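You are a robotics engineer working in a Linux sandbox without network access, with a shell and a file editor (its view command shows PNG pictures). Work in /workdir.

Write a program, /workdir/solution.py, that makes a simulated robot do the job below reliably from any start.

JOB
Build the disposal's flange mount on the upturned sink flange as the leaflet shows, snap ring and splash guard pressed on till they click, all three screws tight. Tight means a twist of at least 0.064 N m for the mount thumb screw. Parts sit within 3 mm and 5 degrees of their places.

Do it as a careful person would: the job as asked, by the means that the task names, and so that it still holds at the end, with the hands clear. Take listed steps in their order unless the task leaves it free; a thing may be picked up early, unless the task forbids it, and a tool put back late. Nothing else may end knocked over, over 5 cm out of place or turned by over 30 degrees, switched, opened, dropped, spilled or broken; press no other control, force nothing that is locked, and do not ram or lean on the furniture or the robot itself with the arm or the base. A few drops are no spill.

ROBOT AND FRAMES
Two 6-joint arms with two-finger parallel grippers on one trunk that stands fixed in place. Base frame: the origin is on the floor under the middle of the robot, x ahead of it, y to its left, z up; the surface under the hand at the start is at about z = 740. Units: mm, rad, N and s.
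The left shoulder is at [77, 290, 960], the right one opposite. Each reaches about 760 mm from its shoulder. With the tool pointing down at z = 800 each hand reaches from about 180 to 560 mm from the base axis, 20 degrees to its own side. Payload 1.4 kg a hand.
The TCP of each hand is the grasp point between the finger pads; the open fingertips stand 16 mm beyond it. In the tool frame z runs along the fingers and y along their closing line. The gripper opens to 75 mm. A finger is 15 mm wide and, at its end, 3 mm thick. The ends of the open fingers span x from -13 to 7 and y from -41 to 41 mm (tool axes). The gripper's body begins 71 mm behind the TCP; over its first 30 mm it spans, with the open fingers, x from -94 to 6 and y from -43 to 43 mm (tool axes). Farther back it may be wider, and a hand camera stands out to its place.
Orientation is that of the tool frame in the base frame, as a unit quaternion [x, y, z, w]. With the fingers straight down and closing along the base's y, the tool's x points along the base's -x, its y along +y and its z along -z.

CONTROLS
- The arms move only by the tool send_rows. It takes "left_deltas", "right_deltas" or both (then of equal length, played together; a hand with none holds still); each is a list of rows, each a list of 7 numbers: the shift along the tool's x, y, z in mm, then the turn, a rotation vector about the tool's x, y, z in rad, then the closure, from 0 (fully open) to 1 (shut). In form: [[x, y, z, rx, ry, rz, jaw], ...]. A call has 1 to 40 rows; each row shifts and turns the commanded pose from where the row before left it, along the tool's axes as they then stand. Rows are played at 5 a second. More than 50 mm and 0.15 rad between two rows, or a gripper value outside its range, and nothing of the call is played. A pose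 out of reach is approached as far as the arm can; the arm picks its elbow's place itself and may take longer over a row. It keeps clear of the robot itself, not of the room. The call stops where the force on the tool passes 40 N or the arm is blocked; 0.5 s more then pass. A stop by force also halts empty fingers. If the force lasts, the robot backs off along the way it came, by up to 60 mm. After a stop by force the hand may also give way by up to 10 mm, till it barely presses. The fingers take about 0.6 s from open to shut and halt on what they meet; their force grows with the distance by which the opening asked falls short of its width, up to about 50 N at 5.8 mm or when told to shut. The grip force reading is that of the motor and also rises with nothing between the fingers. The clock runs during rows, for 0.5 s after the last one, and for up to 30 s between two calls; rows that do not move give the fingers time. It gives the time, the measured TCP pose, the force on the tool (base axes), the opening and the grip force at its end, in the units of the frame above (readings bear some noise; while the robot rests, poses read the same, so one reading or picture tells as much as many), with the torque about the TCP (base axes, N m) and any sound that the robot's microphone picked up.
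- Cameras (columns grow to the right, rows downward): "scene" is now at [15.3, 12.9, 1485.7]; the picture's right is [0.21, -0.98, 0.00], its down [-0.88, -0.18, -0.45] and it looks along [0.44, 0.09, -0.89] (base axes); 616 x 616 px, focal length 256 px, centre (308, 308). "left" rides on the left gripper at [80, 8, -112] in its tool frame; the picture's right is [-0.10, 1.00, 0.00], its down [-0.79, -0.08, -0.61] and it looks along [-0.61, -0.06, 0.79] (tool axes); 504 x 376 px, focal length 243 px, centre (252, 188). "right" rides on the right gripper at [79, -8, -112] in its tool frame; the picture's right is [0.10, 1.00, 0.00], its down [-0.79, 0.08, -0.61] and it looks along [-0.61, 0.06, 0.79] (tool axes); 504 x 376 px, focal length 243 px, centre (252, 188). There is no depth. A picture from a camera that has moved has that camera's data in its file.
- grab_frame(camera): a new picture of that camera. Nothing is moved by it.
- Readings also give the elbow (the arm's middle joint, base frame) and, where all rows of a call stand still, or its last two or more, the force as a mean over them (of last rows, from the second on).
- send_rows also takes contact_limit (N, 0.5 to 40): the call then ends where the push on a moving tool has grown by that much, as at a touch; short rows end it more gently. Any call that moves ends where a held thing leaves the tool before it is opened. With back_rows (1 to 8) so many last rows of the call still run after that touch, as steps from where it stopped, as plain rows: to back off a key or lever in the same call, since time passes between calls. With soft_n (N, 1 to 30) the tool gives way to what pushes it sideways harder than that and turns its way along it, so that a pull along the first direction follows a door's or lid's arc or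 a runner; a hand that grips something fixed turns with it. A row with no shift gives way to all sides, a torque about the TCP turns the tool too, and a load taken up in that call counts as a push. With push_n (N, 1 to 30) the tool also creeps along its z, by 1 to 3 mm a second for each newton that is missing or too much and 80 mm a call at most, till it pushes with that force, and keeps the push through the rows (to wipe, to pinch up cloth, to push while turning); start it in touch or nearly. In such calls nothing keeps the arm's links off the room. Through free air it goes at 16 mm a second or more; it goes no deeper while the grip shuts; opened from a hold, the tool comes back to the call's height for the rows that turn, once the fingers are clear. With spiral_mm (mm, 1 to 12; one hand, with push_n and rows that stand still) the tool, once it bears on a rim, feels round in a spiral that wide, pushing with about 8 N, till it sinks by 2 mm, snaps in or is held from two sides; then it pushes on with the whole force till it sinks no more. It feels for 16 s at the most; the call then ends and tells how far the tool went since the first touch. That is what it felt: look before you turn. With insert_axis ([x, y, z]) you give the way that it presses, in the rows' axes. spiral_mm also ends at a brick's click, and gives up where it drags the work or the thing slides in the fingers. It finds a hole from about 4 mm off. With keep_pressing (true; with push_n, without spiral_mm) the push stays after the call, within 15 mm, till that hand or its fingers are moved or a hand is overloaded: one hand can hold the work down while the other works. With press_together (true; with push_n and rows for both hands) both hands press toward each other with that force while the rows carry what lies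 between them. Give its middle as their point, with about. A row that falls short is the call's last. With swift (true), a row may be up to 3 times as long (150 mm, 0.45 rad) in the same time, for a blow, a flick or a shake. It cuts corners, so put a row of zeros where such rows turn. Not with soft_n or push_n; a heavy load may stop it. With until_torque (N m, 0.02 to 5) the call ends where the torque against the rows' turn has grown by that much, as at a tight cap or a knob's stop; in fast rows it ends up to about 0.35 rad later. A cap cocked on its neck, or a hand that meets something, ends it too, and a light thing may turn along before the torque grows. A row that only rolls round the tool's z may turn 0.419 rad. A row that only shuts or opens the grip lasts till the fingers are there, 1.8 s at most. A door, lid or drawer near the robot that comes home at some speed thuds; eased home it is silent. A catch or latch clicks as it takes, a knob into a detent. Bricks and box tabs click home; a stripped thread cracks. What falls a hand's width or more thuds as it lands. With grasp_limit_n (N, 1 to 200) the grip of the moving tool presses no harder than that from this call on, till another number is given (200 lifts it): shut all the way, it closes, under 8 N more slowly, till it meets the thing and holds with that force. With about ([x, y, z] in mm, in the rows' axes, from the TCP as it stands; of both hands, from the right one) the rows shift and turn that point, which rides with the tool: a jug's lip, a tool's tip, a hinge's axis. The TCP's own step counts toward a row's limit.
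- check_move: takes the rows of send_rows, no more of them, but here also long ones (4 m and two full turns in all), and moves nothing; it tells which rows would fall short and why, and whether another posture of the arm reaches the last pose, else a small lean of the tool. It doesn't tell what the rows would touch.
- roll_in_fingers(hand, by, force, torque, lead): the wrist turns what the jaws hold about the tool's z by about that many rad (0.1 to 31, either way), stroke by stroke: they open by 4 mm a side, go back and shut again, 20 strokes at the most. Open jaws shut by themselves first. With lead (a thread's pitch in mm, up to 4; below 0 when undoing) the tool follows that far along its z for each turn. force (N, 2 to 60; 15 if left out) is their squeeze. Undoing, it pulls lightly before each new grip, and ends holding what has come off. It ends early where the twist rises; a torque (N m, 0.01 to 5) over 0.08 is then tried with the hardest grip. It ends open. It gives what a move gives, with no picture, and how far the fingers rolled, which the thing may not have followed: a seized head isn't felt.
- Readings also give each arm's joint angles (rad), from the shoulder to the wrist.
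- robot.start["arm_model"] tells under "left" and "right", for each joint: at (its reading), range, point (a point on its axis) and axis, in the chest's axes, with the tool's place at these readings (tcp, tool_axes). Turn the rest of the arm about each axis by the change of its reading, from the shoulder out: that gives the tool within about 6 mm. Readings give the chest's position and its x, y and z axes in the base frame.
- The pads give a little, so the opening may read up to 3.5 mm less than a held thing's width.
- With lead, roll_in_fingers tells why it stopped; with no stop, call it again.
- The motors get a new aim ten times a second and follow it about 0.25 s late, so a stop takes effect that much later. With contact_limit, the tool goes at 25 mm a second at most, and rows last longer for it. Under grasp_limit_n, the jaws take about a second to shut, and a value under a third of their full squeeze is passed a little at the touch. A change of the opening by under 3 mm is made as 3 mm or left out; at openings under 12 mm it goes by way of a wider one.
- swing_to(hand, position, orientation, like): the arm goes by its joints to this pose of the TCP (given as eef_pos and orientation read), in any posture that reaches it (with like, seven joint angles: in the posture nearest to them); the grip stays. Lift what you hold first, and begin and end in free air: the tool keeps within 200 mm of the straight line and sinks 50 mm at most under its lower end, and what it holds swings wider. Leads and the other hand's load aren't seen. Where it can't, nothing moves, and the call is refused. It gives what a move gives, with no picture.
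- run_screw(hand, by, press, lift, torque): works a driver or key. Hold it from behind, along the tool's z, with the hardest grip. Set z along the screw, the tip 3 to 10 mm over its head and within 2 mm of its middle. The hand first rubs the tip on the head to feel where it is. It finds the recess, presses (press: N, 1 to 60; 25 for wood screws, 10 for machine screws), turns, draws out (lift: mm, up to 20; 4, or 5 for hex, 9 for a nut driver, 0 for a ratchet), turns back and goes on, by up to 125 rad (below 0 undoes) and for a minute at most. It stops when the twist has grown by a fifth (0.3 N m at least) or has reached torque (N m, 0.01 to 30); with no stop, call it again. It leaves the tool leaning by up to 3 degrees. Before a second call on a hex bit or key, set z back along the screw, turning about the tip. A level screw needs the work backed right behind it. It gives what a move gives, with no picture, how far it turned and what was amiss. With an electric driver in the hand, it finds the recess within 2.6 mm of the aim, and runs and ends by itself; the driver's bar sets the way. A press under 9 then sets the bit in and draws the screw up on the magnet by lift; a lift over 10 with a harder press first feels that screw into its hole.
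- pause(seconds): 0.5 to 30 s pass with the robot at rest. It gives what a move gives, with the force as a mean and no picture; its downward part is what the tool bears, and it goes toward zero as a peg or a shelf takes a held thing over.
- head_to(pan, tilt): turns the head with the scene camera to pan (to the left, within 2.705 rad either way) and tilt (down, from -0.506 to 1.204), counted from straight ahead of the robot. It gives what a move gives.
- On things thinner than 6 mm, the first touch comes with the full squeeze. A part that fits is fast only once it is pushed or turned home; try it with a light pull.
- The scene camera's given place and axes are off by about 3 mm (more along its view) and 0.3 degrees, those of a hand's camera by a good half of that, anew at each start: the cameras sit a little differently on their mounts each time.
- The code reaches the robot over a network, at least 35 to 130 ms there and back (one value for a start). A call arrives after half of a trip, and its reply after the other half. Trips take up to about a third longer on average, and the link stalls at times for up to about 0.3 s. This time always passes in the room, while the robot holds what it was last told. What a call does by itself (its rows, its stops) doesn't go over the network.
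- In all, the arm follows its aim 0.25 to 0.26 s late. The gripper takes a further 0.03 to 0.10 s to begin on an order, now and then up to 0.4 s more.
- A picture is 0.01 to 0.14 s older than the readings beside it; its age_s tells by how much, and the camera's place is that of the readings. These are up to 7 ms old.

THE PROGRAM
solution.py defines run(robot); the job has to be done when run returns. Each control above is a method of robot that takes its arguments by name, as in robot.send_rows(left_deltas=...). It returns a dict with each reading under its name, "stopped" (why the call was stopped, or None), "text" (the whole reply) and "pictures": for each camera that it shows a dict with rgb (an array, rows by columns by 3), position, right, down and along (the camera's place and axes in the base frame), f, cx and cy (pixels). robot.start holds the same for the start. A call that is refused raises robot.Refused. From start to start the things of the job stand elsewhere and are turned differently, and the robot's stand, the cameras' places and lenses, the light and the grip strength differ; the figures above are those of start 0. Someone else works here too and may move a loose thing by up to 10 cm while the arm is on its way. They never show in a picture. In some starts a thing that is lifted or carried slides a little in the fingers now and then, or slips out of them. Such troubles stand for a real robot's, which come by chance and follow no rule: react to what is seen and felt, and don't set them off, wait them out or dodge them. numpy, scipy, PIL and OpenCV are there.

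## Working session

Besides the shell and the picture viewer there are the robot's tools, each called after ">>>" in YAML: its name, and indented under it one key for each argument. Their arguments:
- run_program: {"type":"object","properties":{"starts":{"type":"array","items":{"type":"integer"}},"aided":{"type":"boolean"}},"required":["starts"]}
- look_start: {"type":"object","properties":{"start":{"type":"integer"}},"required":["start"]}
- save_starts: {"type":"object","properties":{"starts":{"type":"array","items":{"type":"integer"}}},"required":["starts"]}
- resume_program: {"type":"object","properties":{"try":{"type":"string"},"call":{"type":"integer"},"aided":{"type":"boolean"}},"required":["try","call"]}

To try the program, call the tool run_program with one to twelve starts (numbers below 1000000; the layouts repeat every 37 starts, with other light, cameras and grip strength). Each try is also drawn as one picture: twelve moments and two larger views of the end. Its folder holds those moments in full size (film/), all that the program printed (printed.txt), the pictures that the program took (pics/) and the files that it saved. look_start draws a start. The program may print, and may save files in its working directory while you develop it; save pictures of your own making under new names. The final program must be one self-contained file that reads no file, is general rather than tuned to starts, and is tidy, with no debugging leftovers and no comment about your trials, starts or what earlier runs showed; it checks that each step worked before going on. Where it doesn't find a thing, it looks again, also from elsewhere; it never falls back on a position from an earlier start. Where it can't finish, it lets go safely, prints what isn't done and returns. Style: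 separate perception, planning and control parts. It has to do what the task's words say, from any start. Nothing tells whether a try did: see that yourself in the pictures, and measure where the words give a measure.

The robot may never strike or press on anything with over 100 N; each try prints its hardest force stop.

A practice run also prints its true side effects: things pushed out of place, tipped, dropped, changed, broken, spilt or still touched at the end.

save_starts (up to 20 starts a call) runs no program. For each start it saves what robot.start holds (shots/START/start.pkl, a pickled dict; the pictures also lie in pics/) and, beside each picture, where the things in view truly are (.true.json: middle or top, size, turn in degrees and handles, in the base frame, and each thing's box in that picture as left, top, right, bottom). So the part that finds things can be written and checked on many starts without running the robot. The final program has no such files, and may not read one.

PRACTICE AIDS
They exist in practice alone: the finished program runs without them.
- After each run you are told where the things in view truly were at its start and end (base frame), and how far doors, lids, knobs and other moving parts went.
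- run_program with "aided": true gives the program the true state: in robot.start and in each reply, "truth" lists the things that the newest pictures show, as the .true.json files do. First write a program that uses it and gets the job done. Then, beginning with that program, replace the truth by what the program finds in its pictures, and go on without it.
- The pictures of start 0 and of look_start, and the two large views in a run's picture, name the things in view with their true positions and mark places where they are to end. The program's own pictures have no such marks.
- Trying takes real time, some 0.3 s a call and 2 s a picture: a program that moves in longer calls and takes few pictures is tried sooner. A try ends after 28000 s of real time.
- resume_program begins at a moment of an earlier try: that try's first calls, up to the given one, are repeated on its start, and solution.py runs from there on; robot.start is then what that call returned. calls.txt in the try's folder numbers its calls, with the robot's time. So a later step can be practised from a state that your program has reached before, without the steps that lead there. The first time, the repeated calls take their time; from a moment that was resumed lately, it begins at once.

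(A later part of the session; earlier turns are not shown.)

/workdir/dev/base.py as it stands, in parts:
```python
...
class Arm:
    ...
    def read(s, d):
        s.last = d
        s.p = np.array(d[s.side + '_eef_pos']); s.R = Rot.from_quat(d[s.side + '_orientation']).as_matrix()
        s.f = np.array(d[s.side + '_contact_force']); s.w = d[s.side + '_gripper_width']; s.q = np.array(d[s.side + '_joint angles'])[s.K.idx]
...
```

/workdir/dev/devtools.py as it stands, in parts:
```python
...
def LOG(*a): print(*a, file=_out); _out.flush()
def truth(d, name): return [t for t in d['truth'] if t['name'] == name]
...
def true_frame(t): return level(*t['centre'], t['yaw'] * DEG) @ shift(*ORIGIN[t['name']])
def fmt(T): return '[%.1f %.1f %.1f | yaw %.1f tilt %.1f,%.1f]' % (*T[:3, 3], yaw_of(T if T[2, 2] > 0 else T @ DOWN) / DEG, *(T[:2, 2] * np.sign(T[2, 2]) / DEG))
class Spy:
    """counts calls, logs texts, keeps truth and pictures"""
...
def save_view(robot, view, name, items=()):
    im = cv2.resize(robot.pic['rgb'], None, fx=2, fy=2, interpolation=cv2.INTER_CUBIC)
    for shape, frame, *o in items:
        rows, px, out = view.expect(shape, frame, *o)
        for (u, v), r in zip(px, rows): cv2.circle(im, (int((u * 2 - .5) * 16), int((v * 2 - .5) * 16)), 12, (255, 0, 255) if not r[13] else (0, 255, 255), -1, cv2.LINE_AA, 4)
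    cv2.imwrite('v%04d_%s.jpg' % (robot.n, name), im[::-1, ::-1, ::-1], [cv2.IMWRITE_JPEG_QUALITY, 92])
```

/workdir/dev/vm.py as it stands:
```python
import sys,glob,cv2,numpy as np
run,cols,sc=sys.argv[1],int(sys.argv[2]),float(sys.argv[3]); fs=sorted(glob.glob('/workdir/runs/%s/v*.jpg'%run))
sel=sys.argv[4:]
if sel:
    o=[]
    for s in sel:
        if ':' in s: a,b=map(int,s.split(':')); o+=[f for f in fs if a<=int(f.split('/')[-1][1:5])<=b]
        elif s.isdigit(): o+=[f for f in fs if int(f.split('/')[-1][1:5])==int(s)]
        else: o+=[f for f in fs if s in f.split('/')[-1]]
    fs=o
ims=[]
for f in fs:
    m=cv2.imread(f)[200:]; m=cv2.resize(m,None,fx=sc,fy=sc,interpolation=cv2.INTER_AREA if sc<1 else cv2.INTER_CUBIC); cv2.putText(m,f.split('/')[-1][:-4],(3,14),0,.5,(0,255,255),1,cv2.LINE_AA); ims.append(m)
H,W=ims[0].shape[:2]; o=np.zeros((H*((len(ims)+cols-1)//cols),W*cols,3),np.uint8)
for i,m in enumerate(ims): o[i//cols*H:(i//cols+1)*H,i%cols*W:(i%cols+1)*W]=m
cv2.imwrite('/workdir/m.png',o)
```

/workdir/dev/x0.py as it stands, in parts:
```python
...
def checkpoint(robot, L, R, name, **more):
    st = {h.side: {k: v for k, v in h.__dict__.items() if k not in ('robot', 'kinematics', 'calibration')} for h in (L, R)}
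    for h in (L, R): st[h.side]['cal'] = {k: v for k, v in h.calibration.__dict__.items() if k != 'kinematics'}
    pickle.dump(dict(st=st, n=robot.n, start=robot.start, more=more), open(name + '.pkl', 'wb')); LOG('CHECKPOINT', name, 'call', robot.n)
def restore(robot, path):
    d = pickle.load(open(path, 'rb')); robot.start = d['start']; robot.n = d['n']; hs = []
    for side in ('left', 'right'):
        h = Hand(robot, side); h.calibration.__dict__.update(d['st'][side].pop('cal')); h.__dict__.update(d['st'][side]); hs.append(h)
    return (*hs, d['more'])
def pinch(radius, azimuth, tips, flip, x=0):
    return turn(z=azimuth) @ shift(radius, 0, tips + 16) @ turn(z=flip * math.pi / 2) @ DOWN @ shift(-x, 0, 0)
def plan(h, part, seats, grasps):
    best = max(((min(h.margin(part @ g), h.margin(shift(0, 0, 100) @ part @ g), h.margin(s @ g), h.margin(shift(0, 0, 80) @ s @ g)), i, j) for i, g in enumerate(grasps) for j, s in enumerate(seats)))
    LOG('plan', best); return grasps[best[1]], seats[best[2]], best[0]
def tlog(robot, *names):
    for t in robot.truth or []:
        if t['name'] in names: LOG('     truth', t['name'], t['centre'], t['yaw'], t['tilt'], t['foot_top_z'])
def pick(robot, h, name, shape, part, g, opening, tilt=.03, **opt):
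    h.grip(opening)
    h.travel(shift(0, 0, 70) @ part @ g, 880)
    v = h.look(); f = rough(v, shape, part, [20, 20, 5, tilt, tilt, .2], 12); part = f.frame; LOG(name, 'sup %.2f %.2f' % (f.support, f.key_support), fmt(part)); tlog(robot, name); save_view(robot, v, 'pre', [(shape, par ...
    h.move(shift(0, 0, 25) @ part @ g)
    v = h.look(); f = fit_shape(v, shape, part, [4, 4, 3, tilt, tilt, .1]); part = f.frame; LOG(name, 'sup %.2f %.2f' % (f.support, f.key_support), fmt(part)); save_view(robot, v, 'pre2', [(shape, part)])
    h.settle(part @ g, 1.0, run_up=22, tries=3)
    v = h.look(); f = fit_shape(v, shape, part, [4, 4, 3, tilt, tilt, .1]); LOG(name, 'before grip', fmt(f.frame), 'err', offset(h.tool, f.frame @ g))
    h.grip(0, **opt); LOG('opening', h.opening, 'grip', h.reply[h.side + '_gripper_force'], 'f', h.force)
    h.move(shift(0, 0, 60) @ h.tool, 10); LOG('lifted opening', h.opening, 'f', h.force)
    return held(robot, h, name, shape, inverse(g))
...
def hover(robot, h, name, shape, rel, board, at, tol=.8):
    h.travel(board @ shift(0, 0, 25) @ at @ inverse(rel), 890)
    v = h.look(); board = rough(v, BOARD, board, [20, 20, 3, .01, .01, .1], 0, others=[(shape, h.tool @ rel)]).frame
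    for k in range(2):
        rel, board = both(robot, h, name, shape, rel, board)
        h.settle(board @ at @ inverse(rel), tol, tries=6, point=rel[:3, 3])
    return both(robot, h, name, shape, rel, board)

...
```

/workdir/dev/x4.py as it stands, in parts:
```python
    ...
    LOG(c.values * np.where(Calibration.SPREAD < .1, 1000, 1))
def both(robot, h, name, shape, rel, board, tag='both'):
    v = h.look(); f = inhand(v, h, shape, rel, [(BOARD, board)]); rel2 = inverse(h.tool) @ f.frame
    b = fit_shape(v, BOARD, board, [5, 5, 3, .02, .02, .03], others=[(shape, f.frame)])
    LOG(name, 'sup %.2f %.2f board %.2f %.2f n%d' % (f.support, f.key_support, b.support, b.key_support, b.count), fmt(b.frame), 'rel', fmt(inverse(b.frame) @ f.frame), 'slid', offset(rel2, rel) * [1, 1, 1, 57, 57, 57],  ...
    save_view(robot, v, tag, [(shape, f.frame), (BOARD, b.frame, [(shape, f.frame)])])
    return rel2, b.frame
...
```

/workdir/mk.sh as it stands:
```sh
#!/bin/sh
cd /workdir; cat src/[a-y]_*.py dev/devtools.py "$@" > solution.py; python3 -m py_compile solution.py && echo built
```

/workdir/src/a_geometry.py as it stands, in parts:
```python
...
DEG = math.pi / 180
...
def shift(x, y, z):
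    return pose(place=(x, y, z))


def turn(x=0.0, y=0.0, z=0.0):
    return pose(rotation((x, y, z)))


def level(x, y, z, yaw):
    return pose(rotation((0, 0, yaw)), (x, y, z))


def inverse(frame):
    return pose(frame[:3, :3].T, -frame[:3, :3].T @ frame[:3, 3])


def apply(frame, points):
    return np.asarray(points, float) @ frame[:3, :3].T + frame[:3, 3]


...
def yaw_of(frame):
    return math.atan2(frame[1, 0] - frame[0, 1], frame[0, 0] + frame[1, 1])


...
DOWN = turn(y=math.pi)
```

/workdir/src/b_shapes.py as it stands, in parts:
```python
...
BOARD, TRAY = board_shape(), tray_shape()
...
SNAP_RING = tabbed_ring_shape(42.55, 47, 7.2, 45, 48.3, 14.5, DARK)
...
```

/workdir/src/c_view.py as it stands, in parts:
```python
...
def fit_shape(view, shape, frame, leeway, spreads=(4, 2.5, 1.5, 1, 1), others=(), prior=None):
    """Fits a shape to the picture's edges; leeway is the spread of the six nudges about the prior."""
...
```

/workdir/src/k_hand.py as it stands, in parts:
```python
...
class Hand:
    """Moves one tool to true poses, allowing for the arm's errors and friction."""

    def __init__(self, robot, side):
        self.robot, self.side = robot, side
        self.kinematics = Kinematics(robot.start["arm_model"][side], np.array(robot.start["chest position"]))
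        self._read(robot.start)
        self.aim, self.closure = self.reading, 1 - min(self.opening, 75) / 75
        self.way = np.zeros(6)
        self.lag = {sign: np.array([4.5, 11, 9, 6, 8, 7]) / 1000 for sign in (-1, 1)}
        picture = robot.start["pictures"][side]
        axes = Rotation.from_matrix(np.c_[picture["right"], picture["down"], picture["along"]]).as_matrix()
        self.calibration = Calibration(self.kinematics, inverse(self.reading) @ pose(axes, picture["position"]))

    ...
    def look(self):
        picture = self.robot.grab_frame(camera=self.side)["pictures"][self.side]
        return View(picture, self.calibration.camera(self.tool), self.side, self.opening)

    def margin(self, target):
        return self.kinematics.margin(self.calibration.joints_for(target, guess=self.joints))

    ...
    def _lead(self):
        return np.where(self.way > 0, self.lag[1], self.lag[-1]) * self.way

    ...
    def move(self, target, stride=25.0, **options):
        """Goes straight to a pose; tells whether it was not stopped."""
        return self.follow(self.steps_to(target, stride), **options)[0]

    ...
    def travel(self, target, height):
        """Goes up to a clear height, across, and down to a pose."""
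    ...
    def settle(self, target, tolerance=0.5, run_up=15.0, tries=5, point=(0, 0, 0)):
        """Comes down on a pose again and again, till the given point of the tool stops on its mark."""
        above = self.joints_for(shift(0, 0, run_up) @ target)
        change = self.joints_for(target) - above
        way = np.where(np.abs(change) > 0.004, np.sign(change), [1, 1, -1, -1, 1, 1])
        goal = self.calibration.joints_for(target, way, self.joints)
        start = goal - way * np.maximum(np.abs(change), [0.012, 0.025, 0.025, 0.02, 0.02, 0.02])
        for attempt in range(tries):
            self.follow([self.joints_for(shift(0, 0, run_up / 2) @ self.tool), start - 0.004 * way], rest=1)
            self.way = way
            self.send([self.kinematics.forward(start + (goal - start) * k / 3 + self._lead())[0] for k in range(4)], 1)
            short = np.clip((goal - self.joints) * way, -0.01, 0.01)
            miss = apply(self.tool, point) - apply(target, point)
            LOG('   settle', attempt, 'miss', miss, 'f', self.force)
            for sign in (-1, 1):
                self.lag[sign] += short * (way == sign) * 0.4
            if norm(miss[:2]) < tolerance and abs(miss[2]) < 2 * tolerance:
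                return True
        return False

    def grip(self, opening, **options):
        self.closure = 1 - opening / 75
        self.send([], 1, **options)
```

```bash
cd /workdir; cut -c1-260 runs/013_start7/out.txt; python3 dev/vm.py 013_start7 3 0.62 pre2 held done
```

```text
[ 0.   17.8  -0.42 28.81 10.08 14.47 13.57 19.28  0.    0.    1.48  0.24 -8.68  0.    0.34 -0.27 -0.19 -0.37  0.06  0.41]
[ -0.    26.89  -7.12 -16.4   23.32  21.56  17.52  20.21   0.    -0.     4.31   3.99 -11.67   0.     0.45   0.09  -0.41   0.59   0.69  -0.21]
plan (np.float64(0.43083978047537697), 11, 0)
mounting ring sup 0.66 0.47 [447.6 -207.7 744.7 | yaw -88.2 tilt -1.1,0.6]
     truth mounting ring [462.0, -207.0, 752.0] -89.0 0 [744.0, 760.0]
mounting ring sup 0.70 0.46 [446.9 -207.5 744.5 | yaw -88.2 tilt -1.2,0.3]
   settle 0 miss [-1.17  0.74 -1.72] f [0.6 0.3 0.4]
   settle 1 miss [-1.7  -0.15 -0.75] f [-0.1  0.3  0. ]
   settle 2 miss [-1.45  0.74 -1.71] f [-0.1 -1.2  0.6]
mounting ring before grip [446.5 -207.3 744.3 | yaw -88.2 tilt -1.0,0.0] err [-1.06  0.71 -1.56 -0.    0.   -0.  ]
opening 7.4 grip 59.6 f [ 0.1 -0.8  2.4]
lifted opening 7.4 f [ 0.6 -1.2 -2.3]
mounting ring held sup 0.61 0.39 [441.8 -210.9 793.1 | yaw -91.4 tilt -0.3,1.1] moved [-4.62  0.41 -1.71 -0.39 -0.41  3.37]
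     truth mounting ring [456.0, -211.0, 801.0] -93.0 1 [791.0, 810.0]
mounting ring sup 0.55 0.32 board 0.88 0.97 n123 [359.5 31.6 739.7 | yaw -76.7 tilt -0.9,-0.3] rel [1.2 -5.8 99.7 | yaw 0.3 tilt -0.0,3.7] slid [ 0.77 -1.33 -2.2   1.1   1.49  0.15] f [-0.4  0.1 -1.6]
     truth upturned sink flange [368.0, 29.0, 777.0] -78.0 0 [740.0, 814.0]
     truth mounting ring [369.0, 28.0, 845.0] -78.0 2 [834.0, 856.0]
   settle 0 miss [-2.66 -3.51 -2.54] f [ 0.1 -0.3 -0.2]
   settle 1 miss [-2.08 -2.68 -3.25] f [ 1.7  0.1 -0.3]
   settle 2 miss [-1.26 -2.62 -3.34] f [ 0.5 -0.4 -1.1]
   settle 3 miss [-0.99 -2.2  -1.6 ] f [ 0.2  0.4 -1.9]
   settle 4 miss [-1.36 -0.79 -1.21] f [-0.4  0.4 -1.5]
   settle 5 miss [-0.98  0.22 -1.37] f [ 0.7 -0.4 -2. ]
mounting ring sup 0.60 0.41 board 0.83 0.93 n114 [359.5 30.4 739.8 | yaw -76.8 tilt -0.3,-0.5] rel [-2.4 -1.6 77.1 | yaw 0.8 tilt 0.1,-0.3] slid [ 0.44 -0.06 -0.59 -0.24  0.39 -0.65] f [ 0.7 -0.4 -2. ]
     truth upturned sink flange [368.0, 29.0, 777.0] -78.0 0 [740.0, 814.0]
     truth mounting ring [373.0, 31.0, 823.0] -78.0 1 [813.0, 833.0]
   settle 0 miss [-1.4  -0.19 -0.82] f [-0.8 -1.  -1.3]
   settle 1 miss [-1.11  0.24 -0.96] f [ 1.  -0.3 -1.5]
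   settle 2 miss [ 0.16 -0.85 -0.49] f [ 1.  -0.2 -1.3]
   settle 3 miss [ 0.84 -0.12  0.28] f [ 0.5  0.  -1.5]
   settle 4 miss [0.02 0.06 0.75] f [ 0.7 -1.1 -1.8]
mounting ring sup 0.63 0.40 board 0.82 0.98 n115 [359.5 30.9 739.7 | yaw -76.7 tilt -0.7,-0.3] rel [0.9 0.5 78.8 | yaw -0.3 tilt 0.0,0.4] slid [-0.13 -0.    0.16  0.02 -0.07  0.06] f [ 0.7 -1.1 -1.8]
     truth upturned sink flange [368.0, 29.0, 777.0] -78.0 0 [740.0, 814.0]
     truth mounting ring [375.0, 29.0, 825.0] -79.0 1 [815.0, 834.0]
mounting ring sup 0.67 0.42 board 0.86 0.98 n110 [359.5 30.7 739.7 | yaw -76.7 tilt -0.5,-0.5] rel [-0.5 -0.8 72.9 | yaw 0.1 tilt -0.3,0.3] slid [ 0.24 -0.24 -0.34  0.34  0.11 -0.25] f [ 0.1 -0.4  0.9]
     truth upturned sink flange [368.0, 29.0, 777.0] -78.0 0 [740.0, 814.0]
     truth mounting ring [374.0, 30.0, 818.0] -79.0 1 [809.0, 828.0]
mounting ring sup 0.65 0.43 board 0.85 0.98 n110 [358.2 32.0 739.6 | yaw -76.5 tilt -0.5,-0.5] rel [-0.5 -0.6 72.8 | yaw 0.0 tilt -0.2,0.2] slid [-0.06  0.1   0.15 -0.04 -0.03 -0.01] f [ 0.4 -0.5  4.3]
     truth upturned sink flange [368.0, 29.0, 777.0] -78.0 0 [740.0, 814.0]
     truth mounting ring [374.0, 30.0, 818.0] -79.0 1 [809.0, 828.0]
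mounting ring sup 0.66 0.45 board 0.81 0.66 n183 [358.9 31.7 740.7 | yaw -76.5 tilt -0.0,-0.5] rel [0.3 1.5 40.2 | yaw -1.8 tilt -1.8,-3.6] slid [-1.92  1.84 -1.23 -1.96 -2.84  1.81] f [-0.1  0.2 -0.2]
     truth upturned sink flange [368.0, 29.0, 777.0] -78.0 0 [740.0, 814.0]
     truth mounting ring [374.0, 30.0, 788.0] -79.0 0 [780.0, 796.0]
CHECKPOINT three call 194
plan (np.float64(0.4540637096900675), 0, 10)
snap ring sup 0.75 0.30 [323.0 -177.3 747.8 | yaw 160.1 tilt 0.3,4.1]
     truth snap ring [329.0, -178.0, 756.0] 177.0 5 [743.0, 768.0]
snap ring sup 0.82 0.07 [322.5 -178.0 748.7 | yaw 159.9 tilt 0.7,4.6]
   settle 0 miss [3.2  5.1  1.01] f [-0.4 -0.7  0.6]
   settle 1 miss [2.83 3.45 0.69] f [0.4 0.3 0.7]
   settle 2 miss [1.02 2.16 0.82] f [ 0.2 -0.4  1.8]
snap ring before grip [322.0 -178.0 748.5 | yaw 159.1 tilt 1.0,4.6] err [ 1.22  1.46  0.82  0.01 -0.01  0.01]
opening 0.0 grip 40.3 f [-1.  -0.8  0.1]
lifted opening 0.0 f [-0.5  0.2 -0.2]
snap ring held sup 0.07 0.00 [319.4 -180.6 811.6 | yaw 155.6 tilt -7.5,0.9] moved [ 3.58  0.92 -3.74  6.3  -6.2   4.54]
     truth snap ring [329.0, -178.0, 756.0] 177.0 5 [743.0, 768.0]
snap ring sup 0.18 0.00 board 0.60 0.56 n160 [359.1 31.1 739.4 | yaw -77.1 tilt 0.5,-1.0] rel [-5.0 -2.5 112.0 | yaw -59.5 tilt 7.6,-0.6] slid [-0.99  0.01 -6.32  3.81 -6.82 -0.48] f [0.1 0.2 0.5]
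     truth upturned sink flange [368.0, 29.0, 777.0] -78.0 0 [740.0, 814.0]
     truth snap ring [329.0, -178.0, 756.0] 177.0 5 [743.0, 768.0]
   settle 0 miss [1.49 1.62 3.21] f [ 0.4 -0.2  0.2]
   settle 1 miss [0.66 0.29 3.45] f [ 0.6 -0.1  0.3]
   settle 2 miss [-0.24  0.85  1.36] f [0.7 0.1 0.7]
   settle 3 miss [-0.07  0.87  0.32] f [0.7 0.5 0.4]
   settle 4 miss [-0.42 -0.5   0.7 ] f [0.1 0.4 0.1]
snap ring sup 0.36 0.00 board 0.61 0.43 n160 [358.2 30.4 740.0 | yaw -77.0 tilt -0.3,-0.2] rel [4.7 3.4 86.2 | yaw -63.6 tilt -8.3,-1.7] slid [ 5.66  1.63 -6.89 -4.09  8.33  4.36] f [0.1 0.4 0.1]
     truth upturned sink flange [368.0, 29.0, 777.0] -78.0 0 [740.0, 814.0]
     truth snap ring [329.0, -178.0, 756.0] 177.0 5 [743.0, 768.0]
   settle 0 miss [ 0.31  0.33 -1.36] f [-0.3  0.8  0.7]
snap ring sup 0.34 0.20 board 0.56 0.34 n152 [358.9 30.8 740.0 | yaw -76.9 tilt -0.4,-0.2] rel [5.3 -1.9 77.2 | yaw -67.7 tilt 2.2,-6.6] slid [3.21 4.63 0.2  6.11 0.91 8.19] f [-0.3  0.8  0.7]
     truth upturned sink flange [368.0, 29.0, 777.0] -78.0 0 [740.0, 814.0]
     truth snap ring [329.0, -178.0, 756.0] 177.0 5 [743.0, 768.0]
CHECKPOINT hovers call 229
snap ring sup 0.28 0.00 board 0.56 0.45 n131 [358.1 30.6 739.2 | yaw -77.1 tilt 0.2,-0.3] rel [1.1 -1.3 76.3 | yaw -63.2 tilt -5.6,-5.1] slid [ 4.39  0.94 -6.44 -0.51  6.27  5.2 ] f [-1.8 -2.2  1. ]
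     truth upturned sink flange [368.0, 29.0, 777.0] -78.0 0 [740.0, 814.0]
     truth snap ring [329.0, -178.0, 756.0] 177.0 5 [743.0, 768.0]
snap ring sup 0.50 0.00 board 0.62 0.77 n141 [356.6 32.0 737.9 | yaw -76.1 tilt 1.0,-0.1] rel [0.5 -2.5 64.1 | yaw -60.8 tilt -8.4,10.0] slid [  1.24  -3.43   4.35 -12.62  -2.6    0.52] f [-0.6 -0.6  0.9]
     truth upturned sink flange [368.0, 29.0, 777.0] -78.0 0 [740.0, 814.0]
     truth snap ring [329.0, -178.0, 756.0] 177.0 5 [743.0, 768.0]
snap ring sup 0.77 0.00 board 0.58 0.73 n145 [357.9 32.2 739.0 | yaw -76.1 tilt 0.7,0.1] rel [-4.0 -1.9 55.3 | yaw -59.9 tilt 3.5,10.0] slid [ 0.19 -3.65 12.92 -3.03 -9.09  0.21] f [0.4 1.8 1.4]
     truth upturned sink flange [368.0, 29.0, 777.0] -78.0 0 [740.0, 814.0]
     truth snap ring [329.0, -178.0, 756.0] 177.0 5 [743.0, 768.0]
snap ring sup 0.44 0.35 board 0.55 0.67 n179 [356.6 33.0 738.1 | yaw -75.7 tilt 1.5,-0.0] rel [-3.2 -0.0 55.9 | yaw -59.3 tilt 5.1,-10.7] slid [-2.86 -2.9   0.14 10.39  4.45 -1.8 ] f [-0.7  0.4 -0.2]
     truth upturned sink flange [368.0, 29.0, 777.0] -78.0 0 [740.0, 814.0]
     truth snap ring [329.0, -178.0, 756.0] 177.0 5 [743.0, 768.0]
CHECKPOINT four call 238
```

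View /workdir/m.png

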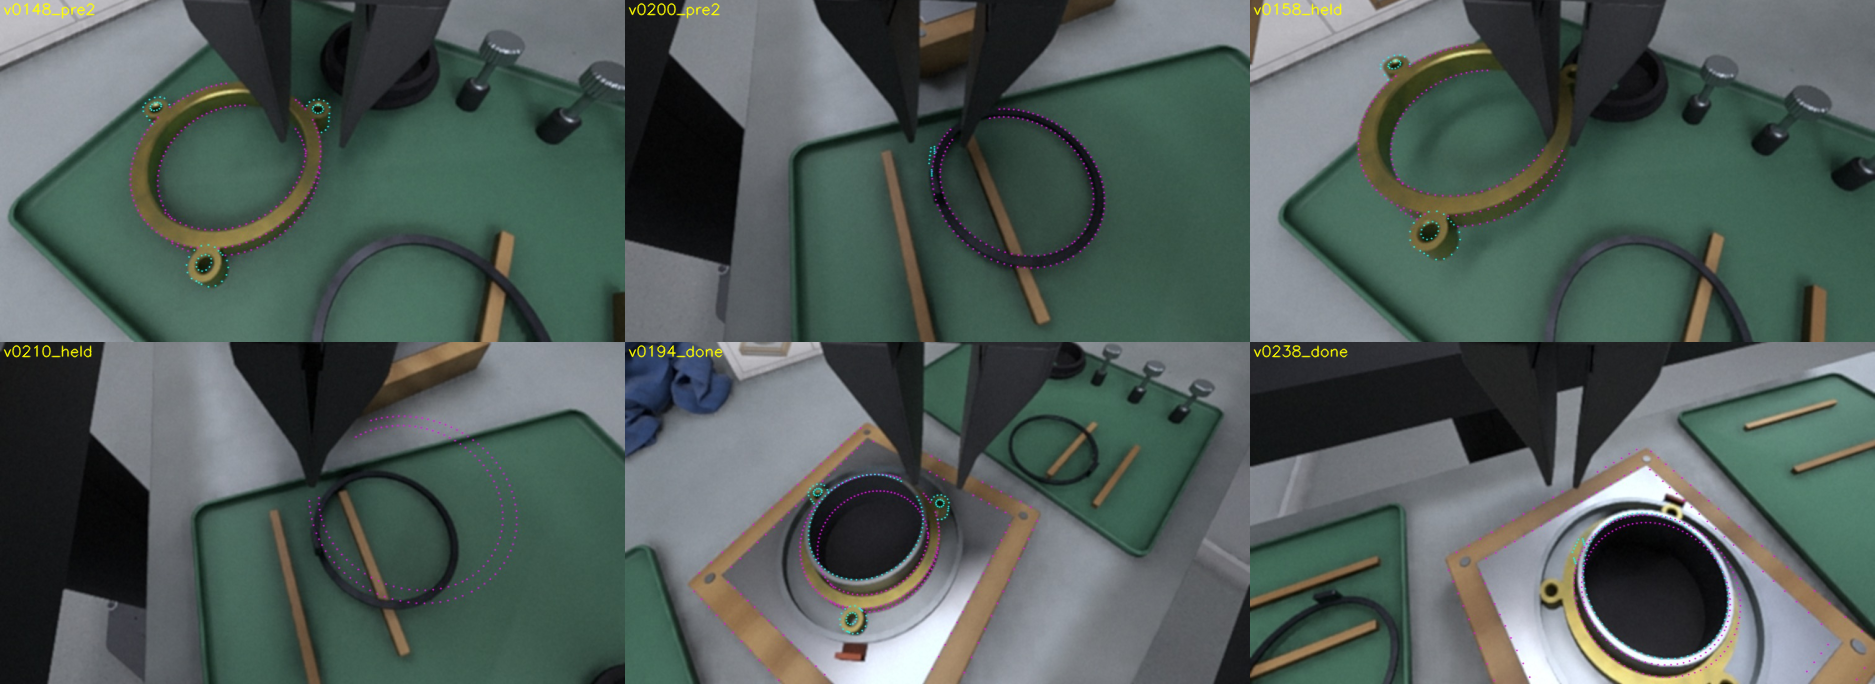

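```bash
cd /workdir; python3 - <<'E'
s=open('src/k_hand.py').read()
s=s.replace("""        self.lag = {sign: np.array([4.5, 11, 9, 6, 8, 7]) / 1000 for sign in (-1, 1)}
""","""        self.sag = np.zeros(6)
""")
s=s.replace('''friction."""

    def __init__(self, robot, side):''','''friction."""

    LAG = np.array([4.5, 11, 9, 6, 8, 7]) / 1000

    def __init__(self, robot, side):''')
s=s.replace("return np.where(self.way > 0, self.lag[1], self.lag[-1]) * self.way","return self.LAG * self.way + self.sag")
s=s.replace("""            short = np.clip((goal - self.joints) * way, -0.01, 0.01)
""","""            self.sag += np.clip(goal - self.joints, -0.03, 0.03) / min(3.0, attempt + 1.3)
""")
s=s.replace("""            for sign in (-1, 1):
                self.lag[sign] += short * (way == sign) * 0.4
""","")
s=s.replace("""        self.closure = 1 - opening / 75
""","""        self.closure, self.sag = 1 - opening / 75, np.zeros(6)
""")
open('src/k_hand.py','w').write(s)
s=open('dev/x4.py').read()
a=s.index('def both'); b=s.index('def run')
x=open('dev/x0.py').read()
x+=s[:b]
x=x.replace("def pick(robot, h, name, shape, part, g, opening, tilt=.03, **opt):","def pick(robot, h, name, shape, part, g, opening, tilt=.03, yl=.1, **opt):").replace("[20, 20, 5, tilt, tilt, .2]","[20, 20, 5, tilt, tilt, yl]").replace("[4, 4, 3, tilt, tilt, .1]","[4, 4, 3, tilt, tilt, yl]")
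open('dev/x0.py','w').write(x)
E
cat > dev/x5.py <<'E'
def run(robot):
    robot = Spy(robot); L, R, m = restore(robot, '/workdir/runs/013_start7/three.pkl'); board = m['board']
    name, shape = 'snap ring', SNAP_RING
    grasps = [pinch(46.6, 0, 7, f, 1) for f in (-1, 1)]
    part = true_frame(truth(robot.start, name)[0])
    g, s, m = plan(R, part, [board @ level(0, 0, 55, y * DEG) for y in range(0, 360, 30)], grasps)
    yaw = yaw_of(inverse(board) @ s)
    rel = pick(robot, R, name, shape, part, g, 22, tilt=.1, yl=.002)
    rel, board = hover(robot, R, name, shape, rel, board, level(0, 0, 78, yaw))
    checkpoint(robot, L, R, 'hovers', rel=rel, board=board, yaw=yaw)
    for z in (72, 68):
        R.move(board @ level(0, 0, z, yaw) @ inverse(rel), 3, contact_limit=8)
        rel, board = both(robot, R, name, shape, rel, board, 'down')
    R.grip(10); R.move(shift(0, 0, 70) @ R.tool, 10)
    both(robot, R, name, shape, inverse(R.tool) @ board @ level(0, 0, 55, yaw), board, 'done')
    checkpoint(robot, L, R, 'four', board=board, yaw=yaw)
E
./mk.sh dev/x0.py dev/x5.py
```

```text
built
```

>>> resume_program:
  try: "013_start7"
  call: 194
  aided: true

```text
start 7: the program ran to its end; ended at 317 s after 40 calls; force stops 0; side effects: none; picture: runs/014_start7/film.png
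truly, at the start (base frame, mm): upturned sink flange middle [368.0, 29.0, 777.0], turned -78.0 degrees; fiber gasket middle [227.0, 335.0, 760.0], turned 81.0 degrees; backup ring middle [439.0, 296.0, 750.0], turned -92.0 degrees; mounting ring middle [462.0, -207.0, 752.0], turned -89.0 degrees; snap ring middle [329.0, -178.0, 756.0], turned 177.0 degrees; mount thumb screw middle [252.0, -327.0, 773.0], turned -89.0 degrees; mount thumb screw middle [302.0, -326.0, 773.0], turned -89.0 degrees; mount thumb screw middle [352.0, -324.0, 773.0], turned -89.0 degrees; splash guard middle [416.0, -321.0, 754.0], turned -89.0 degrees; backup ring tray middle [364.0, 298.0, 746.0], turned -92.0 degrees; mounting ring tray middle [375.0, -249.0, 751.0], turned -89.0 degrees
truly, at the end (base frame, mm): upturned sink flange middle [368.0, 29.0, 777.0], turned -78.0 degrees; fiber gasket middle [361.0, 35.0, 782.0], turned 132.0 degrees; backup ring middle [368.0, 29.0, 783.0], turned -127.0 degrees; mounting ring middle [374.0, 30.0, 788.0], turned -79.0 degrees; snap ring middle [367.0, 28.0, 805.0], turned -143.0 degrees; backup ring tray middle [364.0, 298.0, 746.0], turned -92.0 degrees; mounting ring tray middle [375.0, -249.0, 751.0], turned -89.0 degrees
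```

```bash
cd /workdir; r=$(ls -t runs | head -1); grep -v 'truth upturned' runs/$r/out.txt | cut -c1-230; python3 dev/vm.py $r 3 0.62 pre2 held down done
```

```text
plan (np.float64(0.4504899264671314), 0, 10)
snap ring sup 0.75 0.16 [322.7 -177.1 747.4 | yaw 177.0 tilt 0.2,4.1]
     truth snap ring [329.0, -178.0, 756.0] 177.0 5 [743.0, 768.0]
snap ring sup 0.80 0.35 [321.6 -178.0 749.4 | yaw 177.0 tilt 1.2,4.6]
   settle 0 miss [-1.63 -0.25 -1.95] f [ 0.7 -0.4  1.1]
   settle 1 miss [-1.    0.37 -0.44] f [ 1.2 -0.1  0.2]
   settle 2 miss [-1.32 -0.22  0.55] f [-0.4 -0.8  1.1]
snap ring before grip [321.7 -177.9 748.4 | yaw 177.0 tilt 1.0,4.2] err [-1.33 -0.1   1.57 -0.01  0.   -0.  ]
opening 2.9 grip 60.1 f [-0.7 -0.5  2.4]
lifted opening 2.9 f [ 0.3  0.7 -0.9]
snap ring held sup 0.81 0.00 [317.9 -178.7 807.0 | yaw 172.7 tilt 0.7,4.3] moved [ 0.28 -0.01  0.75  0.17 -0.58  4.58]
     truth snap ring [325.0, -179.0, 813.0] 176.0 5 [801.0, 825.0]
snap ring sup 0.59 0.00 board 0.55 0.45 n153 [359.5 31.5 739.7 | yaw -77.1 tilt 0.1,-0.7] rel [-2.2 -4.2 101.2 | yaw -58.7 tilt 0.3,-0.6] slid [-0.07 -0.22  0.6   0.43 -0.29 -0.07] f [-0.5  0.5  1. ]
     truth snap ring [362.0, 27.0, 849.0] -132.0 1 [840.0, 857.0]
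   settle 0 miss [-2.18  0.35 -0.95] f [0.2 0.5 0.6]
   settle 1 miss [-0.33  0.34 -0.06] f [ 1.6  0.4 -0.1]
snap ring sup 0.71 0.00 board 0.57 0.41 n170 [359.8 31.4 740.5 | yaw -76.7 tilt -0.4,-0.1] rel [0.7 -0.3 77.2 | yaw -55.6 tilt 0.5,0.8] slid [ 0.16  0.27 -0.03 -0.37  0.29 -4.66] f [ 1.6  0.4 -0.1]
     truth snap ring [366.0, 27.0, 825.0] -133.0 1 [817.0, 833.0]
   settle 0 miss [-0.87  0.14 -0.54] f [0.4 0.8 0.4]
   settle 1 miss [-1.18  0.24 -0.95] f [ 0.1 -0.3 -0.4]
   settle 2 miss [-0.27 -0.3   0.87] f [ 0.1 -0.6  0.4]
snap ring sup 0.72 0.23 board 0.58 0.49 n169 [359.6 31.7 740.3 | yaw -76.7 tilt -0.3,0.0] rel [0.6 -0.3 78.9 | yaw -55.2 tilt 0.5,-0.5] slid [-0.03 -0.02  0.2   0.31 -0.16 -4.67] f [ 0.1 -0.6  0.4]
     truth snap ring [366.0, 28.0, 827.0] -138.0 1 [818.0, 836.0]
CHECKPOINT hovers call 227
snap ring sup 0.67 0.63 board 0.55 0.44 n170 [359.5 31.3 740.0 | yaw -76.9 tilt -0.3,0.0] rel [0.2 -0.1 73.1 | yaw -58.9 tilt -1.3,-0.0] slid [-0.21 -0.05 -0.13 -0.44  0.91 -0.48] f [-0.7 -1.6 -0.9]
     truth snap ring [366.0, 28.0, 821.0] -142.0 2 [811.0, 830.0]
snap ring sup 0.60 0.74 board 0.58 0.53 n163 [359.2 31.4 739.8 | yaw -77.0 tilt -0.3,0.1] rel [-0.7 0.8 61.4 | yaw -67.9 tilt 5.1,-6.3] slid [ 0.22 -1.    6.1   7.6  -2.62  8.08] f [1.  0.2 0.4]
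     truth snap ring [366.0, 28.0, 815.0] -143.0 1 [807.0, 823.0]
snap ring sup 0.86 0.61 board 0.56 0.36 n186 [359.7 32.1 740.8 | yaw -76.6 tilt -0.5,-0.0] rel [-0.8 0.6 56.5 | yaw -64.9 tilt 5.6,0.9] slid [-0.71 -1.43 -2.5   1.49 -5.62  4.39] f [-1.3 -2.4 -0.9]
     truth snap ring [367.0, 28.0, 805.0] -143.0 0 [798.0, 813.0]
CHECKPOINT four call 234
```

View /workdir/m.png

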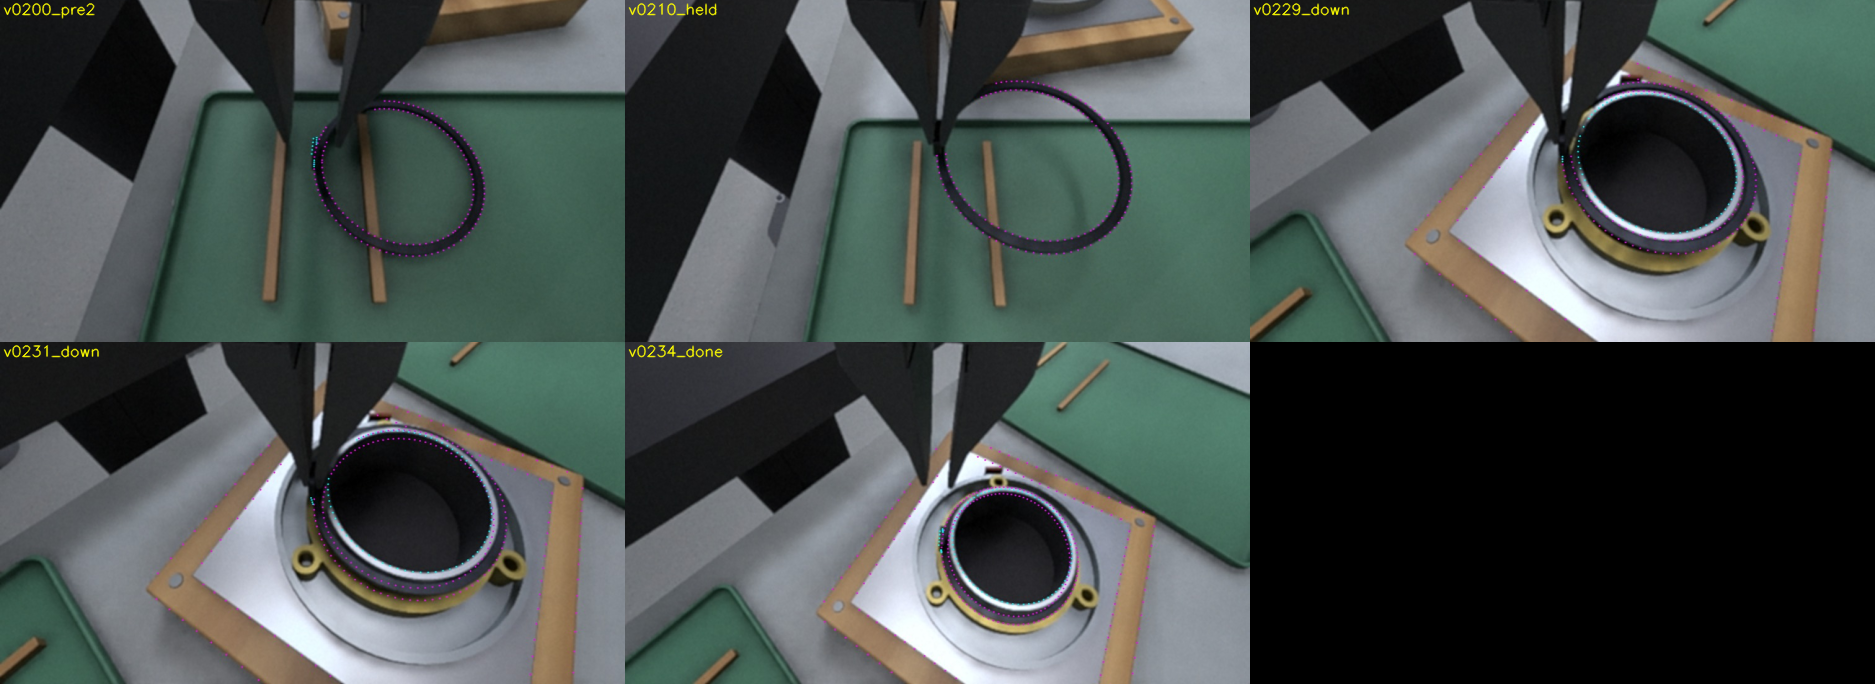

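```bash
cd /workdir; cat > dev/x6.py <<'E'
def look_board(robot, h, board, *names):
    v = h.look(); b = fit_shape(v, BOARD, board, [5, 5, 3, .02, .02, .03]); LOG('board %.2f %.2f' % (b.support, b.key_support), fmt(b.frame), 'tip', apply(inverse(b.frame) @ h.tool, (6.6, 0, 16)), 'f', h.force); tlog(robot, *names)
    save_view(robot, v, 'look', [(BOARD, b.frame)]); return b.frame
def run(robot):
    robot = Spy(robot); L, R, m = restore(robot, '/workdir/runs/014_start7/four.pkl'); board = m['board']
    R.grip(0)
    for az in (30, -30):
        T = lambda z: board @ turn(z=az * DEG) @ shift(43.3 + 6.6, 0, z + 16) @ DOWN
        LOG('margin', R.margin(T(60)), R.margin(T(100)))
        if R.margin(T(60)) < .05: continue
        R.travel(T(95), 860); board = look_board(robot, R, board)
        R.settle(T(78), .7); board = look_board(robot, R, board)
        for z in (66, 62, 59, 56, 53, 50, 47, 44, 41, 38):
            R.move(T(z), 3, rest=2); look_board(robot, R, board, 'snap ring')
            if 'click' in R.reply['text'] or R.force[2] > 32: break
        R.move(T(95)); look_board(robot, R, board, 'snap ring')
    checkpoint(robot, L, R, 'five', board=board)
E
./mk.sh dev/x0.py dev/x6.py
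```

```text
built
```

>>> resume_program:
  try: "014_start7"
  call: 234
  aided: true

```text
start 7: the program ran to its end; ended at 352 s after 31 calls; force stops 0; side effects: none; picture: runs/015_start7/film.png
truly, at the start (base frame, mm): upturned sink flange middle [368.0, 29.0, 777.0], turned -78.0 degrees; fiber gasket middle [227.0, 335.0, 760.0], turned 81.0 degrees; backup ring middle [439.0, 296.0, 750.0], turned -92.0 degrees; mounting ring middle [462.0, -207.0, 752.0], turned -89.0 degrees; snap ring middle [329.0, -178.0, 756.0], turned 177.0 degrees; mount thumb screw middle [252.0, -327.0, 773.0], turned -89.0 degrees; mount thumb screw middle [302.0, -326.0, 773.0], turned -89.0 degrees; mount thumb screw middle [352.0, -324.0, 773.0], turned -89.0 degrees; splash guard middle [416.0, -321.0, 754.0], turned -89.0 degrees; backup ring tray middle [364.0, 298.0, 746.0], turned -92.0 degrees; mounting ring tray middle [375.0, -249.0, 751.0], turned -89.0 degrees
truly, at the end (base frame, mm): upturned sink flange middle [368.0, 29.0, 777.0], turned -78.0 degrees; fiber gasket middle [362.0, 35.0, 782.0], turned 132.0 degrees; backup ring middle [368.0, 29.0, 783.0], turned -126.0 degrees; mounting ring middle [374.0, 30.0, 788.0], turned -79.0 degrees; snap ring middle [367.0, 28.0, 805.0], turned -142.0 degrees; mount thumb screw middle [302.0, -326.0, 773.0], turned -89.0 degrees; mount thumb screw middle [352.0, -324.0, 773.0], turned -89.0 degrees; splash guard middle [416.0, -321.0, 754.0], turned -89.0 degrees; backup ring tray middle [364.0, 298.0, 746.0], turned -92.0 degrees; mounting ring tray middle [375.0, -249.0, 751.0], turned -89.0 degrees; flange mount leaflet middle [753.0, -206.0, 873.0], turned -101.0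 degrees; blue work t-shirt middle [777.0, 149.0, 780.0], its own corners (two of the hem, then the upper outer ends) [[660.0, 159.0, 742.0], [788.0, 167.0, 742.0], [676.0, 45.0, 742.0], [704.0, 219.0, 741.0]], the middle of its top edge [911.0, 125.0, 745.0], 13% lying open
```

```bash
cd /workdir; r=$(ls -t runs | head -1); grep -v 'truth upturned' runs/$r/out.txt | cut -c1-230
```

```text
margin 0.5913825401742896 0.4642026973836624
board 0.71 0.60 [359.4 29.0 738.4 | yaw -77.1 tilt -0.3,0.4] tip [34.51 21.37 95.79] f [-0.1  0.6 -0.3]
   settle 0 miss [-1.96  1.23  0.87] f [-0.2 -1.3  1.2]
   settle 1 miss [-0.51 -0.06  0.95] f [ 0.2 -0.5  0.5]
board 0.79 0.99 [360.6 27.3 737.1 | yaw -77.6 tilt -1.1,0.9] tip [36.31 21.55 79.65] f [ 0.2 -0.5  0.5]
board 0.79 0.99 [360.7 27.1 737.6 | yaw -77.9 tilt -1.1,1.0] tip [36.69 21.39 65.25] f [ 1.  -0.1  0.2]
     truth snap ring [367.0, 28.0, 805.0] -143.0 0 [798.0, 813.0]
board 0.80 0.99 [360.5 27.4 737.6 | yaw -77.7 tilt -1.0,0.8] tip [36.57 21.41 62.08] f [-0.2  0.1  1.7]
     truth snap ring [367.0, 28.0, 806.0] -143.0 1 [797.0, 815.0]
board 0.79 0.98 [360.6 27.4 737.4 | yaw -77.7 tilt -1.1,0.9] tip [36.45 21.63 61.69] f [ 0.3 -0.2  2.2]
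     truth snap ring [367.0, 28.0, 807.0] -143.0 5 [794.0, 821.0]
board 0.80 0.98 [360.4 27.2 737.3 | yaw -77.7 tilt -1.1,0.9] tip [36.   22.54 60.84] f [ 0.6 -1.1  6.3]
     truth snap ring [368.0, 28.0, 809.0] -143.0 7 [795.0, 824.0]
board 0.79 0.98 [359.5 27.8 736.9 | yaw -77.7 tilt -1.0,1.0] tip [35.8  23.04 60.63] f [ 0.1 -1.2  2.4]
     truth snap ring [368.0, 28.0, 809.0] -143.0 7 [795.0, 823.0]
board 0.78 0.98 [359.9 27.0 736.7 | yaw -77.6 tilt -1.1,1.1] tip [35.76 23.26 60.6 ] f [0.1 0.2 5.9]
     truth snap ring [368.0, 28.0, 809.0] -143.0 7 [795.0, 823.0]
board 0.78 0.99 [359.9 27.2 736.5 | yaw -77.7 tilt -1.2,1.1] tip [35.73 23.6  60.58] f [ 1.4 -0.5  9.8]
     truth snap ring [368.0, 28.0, 809.0] -143.0 7 [795.0, 823.0]
board 0.77 0.98 [360.4 26.6 736.1 | yaw -77.7 tilt -1.2,1.2] tip [35.58 23.84 60.52] f [ 1.8 -1.3 11. ]
     truth snap ring [368.0, 28.0, 809.0] -142.0 7 [795.0, 823.0]
board 0.78 0.99 [360.2 26.9 736.0 | yaw -77.7 tilt -1.2,1.2] tip [35.46 24.03 60.5 ] f [-0.6 -0.7  8.4]
     truth snap ring [368.0, 28.0, 809.0] -142.0 7 [795.0, 823.0]
board 0.78 0.99 [360.2 27.1 735.9 | yaw -77.7 tilt -1.1,1.1] tip [35.28 24.28 60.52] f [ 0.2 -1.4 12.7]
     truth snap ring [368.0, 28.0, 809.0] -141.0 7 [795.0, 823.0]
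board 0.79 0.99 [361.2 26.8 737.7 | yaw -77.8 tilt -1.1,1.1] tip [37.38 19.17 88.76] f [-0.3 -0.5 -0.3]
     truth snap ring [367.0, 28.0, 805.0] -142.0 0 [798.0, 813.0]
margin -0.5382980332233687 -0.5403645518988678
CHECKPOINT five call 265
```

```bash
cd /workdir; python3 - <<'E'
s=open('dev/x6.py').read()
open('dev/x0.py','a').write(s[:s.index('def run')])
E
cat > dev/x6.py <<'E'
def run(robot):
    robot = Spy(robot); L, R, m = restore(robot, '/workdir/runs/014_start7/four.pkl'); board = m['board']
    R.grip(75); LOG(R.opening)
    for az in (115,):
        T = lambda z: board @ turn(z=az * DEG) @ shift(20.0 + 6.6, 0, z + 16) @ DOWN
        LOG('margin', R.margin(T(60)), R.margin(T(100)))
        R.travel(T(95), 860); board = look_board(robot, R, board)
        R.settle(T(78), .7); board = look_board(robot, R, board)
        R.settle(T(78), .7); board = look_board(robot, R, board)
        for z in (66, 62, 59, 56, 53, 50, 46, 42, 38, 34, 30, 26, 22):
            R.move(T(z), 3, rest=2); t = R.reply['text']; look_board(robot, R, board, 'snap ring')
            if 'click' in t or R.force[2] > 32: break
        R.move(T(95)); look_board(robot, R, board, 'snap ring')
    checkpoint(robot, L, R, 'five', board=board)
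E
./mk.sh dev/x0.py dev/x6.py
```

```text
built
```

>>> resume_program:
  try: "014_start7"
  call: 234
  aided: true

```text
start 7: the program crashed; ended at 318 s after 1 calls; force stops 0; side effects: none; picture: runs/016_start7/film.png
truly, at the start (base frame, mm): upturned sink flange middle [368.0, 29.0, 777.0], turned -78.0 degrees; fiber gasket middle [227.0, 335.0, 760.0], turned 81.0 degrees; backup ring middle [439.0, 296.0, 750.0], turned -92.0 degrees; mounting ring middle [462.0, -207.0, 752.0], turned -89.0 degrees; snap ring middle [329.0, -178.0, 756.0], turned 177.0 degrees; mount thumb screw middle [252.0, -327.0, 773.0], turned -89.0 degrees; mount thumb screw middle [302.0, -326.0, 773.0], turned -89.0 degrees; mount thumb screw middle [352.0, -324.0, 773.0], turned -89.0 degrees; splash guard middle [416.0, -321.0, 754.0], turned -89.0 degrees; backup ring tray middle [364.0, 298.0, 746.0], turned -92.0 degrees; mounting ring tray middle [375.0, -249.0, 751.0], turned -89.0 degrees
truly, at the end (base frame, mm): upturned sink flange middle [368.0, 29.0, 777.0], turned -78.0 degrees; fiber gasket middle [361.0, 35.0, 782.0], turned 132.0 degrees; backup ring middle [368.0, 29.0, 783.0], turned -127.0 degrees; mounting ring middle [374.0, 30.0, 788.0], turned -79.0 degrees; snap ring middle [367.0, 28.0, 805.0], turned -143.0 degrees; backup ring tray middle [364.0, 298.0, 746.0], turned -92.0 degrees; mounting ring tray middle [375.0, -249.0, 751.0], turned -89.0 degrees
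Traceback (most recent call last):
  File "solution.py", line 822, in run
    R.travel(T(95), 860); board = look_board(robot, R, board)
    ~~~~~~~~^^^^^^^^^^^^
  File "solution.py", line 667, in travel
    self.swing(raised(target))
    ~~~~~~~~~~^^^^^^^^^^^^^^^^
  File "solution.py", line 648, in swing
    start, goal, first = self.joints, self.joints_for(target), self.tool
                                      ~~~~~~~~~~~~~~~^^^^^^^^
  File "solution.py", line 596, in joints_for
    raise Trouble(f"the {self.side} hand cannot reach {target[:3, 3].round()}")
<run_path>.Trouble: the right hand cannot reach [380.  48. 860.]
```

```bash
cd /workdir; r=$(ls -t runs | head -1); grep -v 'truth upturned' runs/$r/out.txt | cut -c1-230
```

```text
75.0
margin 0.26288124340535624 -1.0
```

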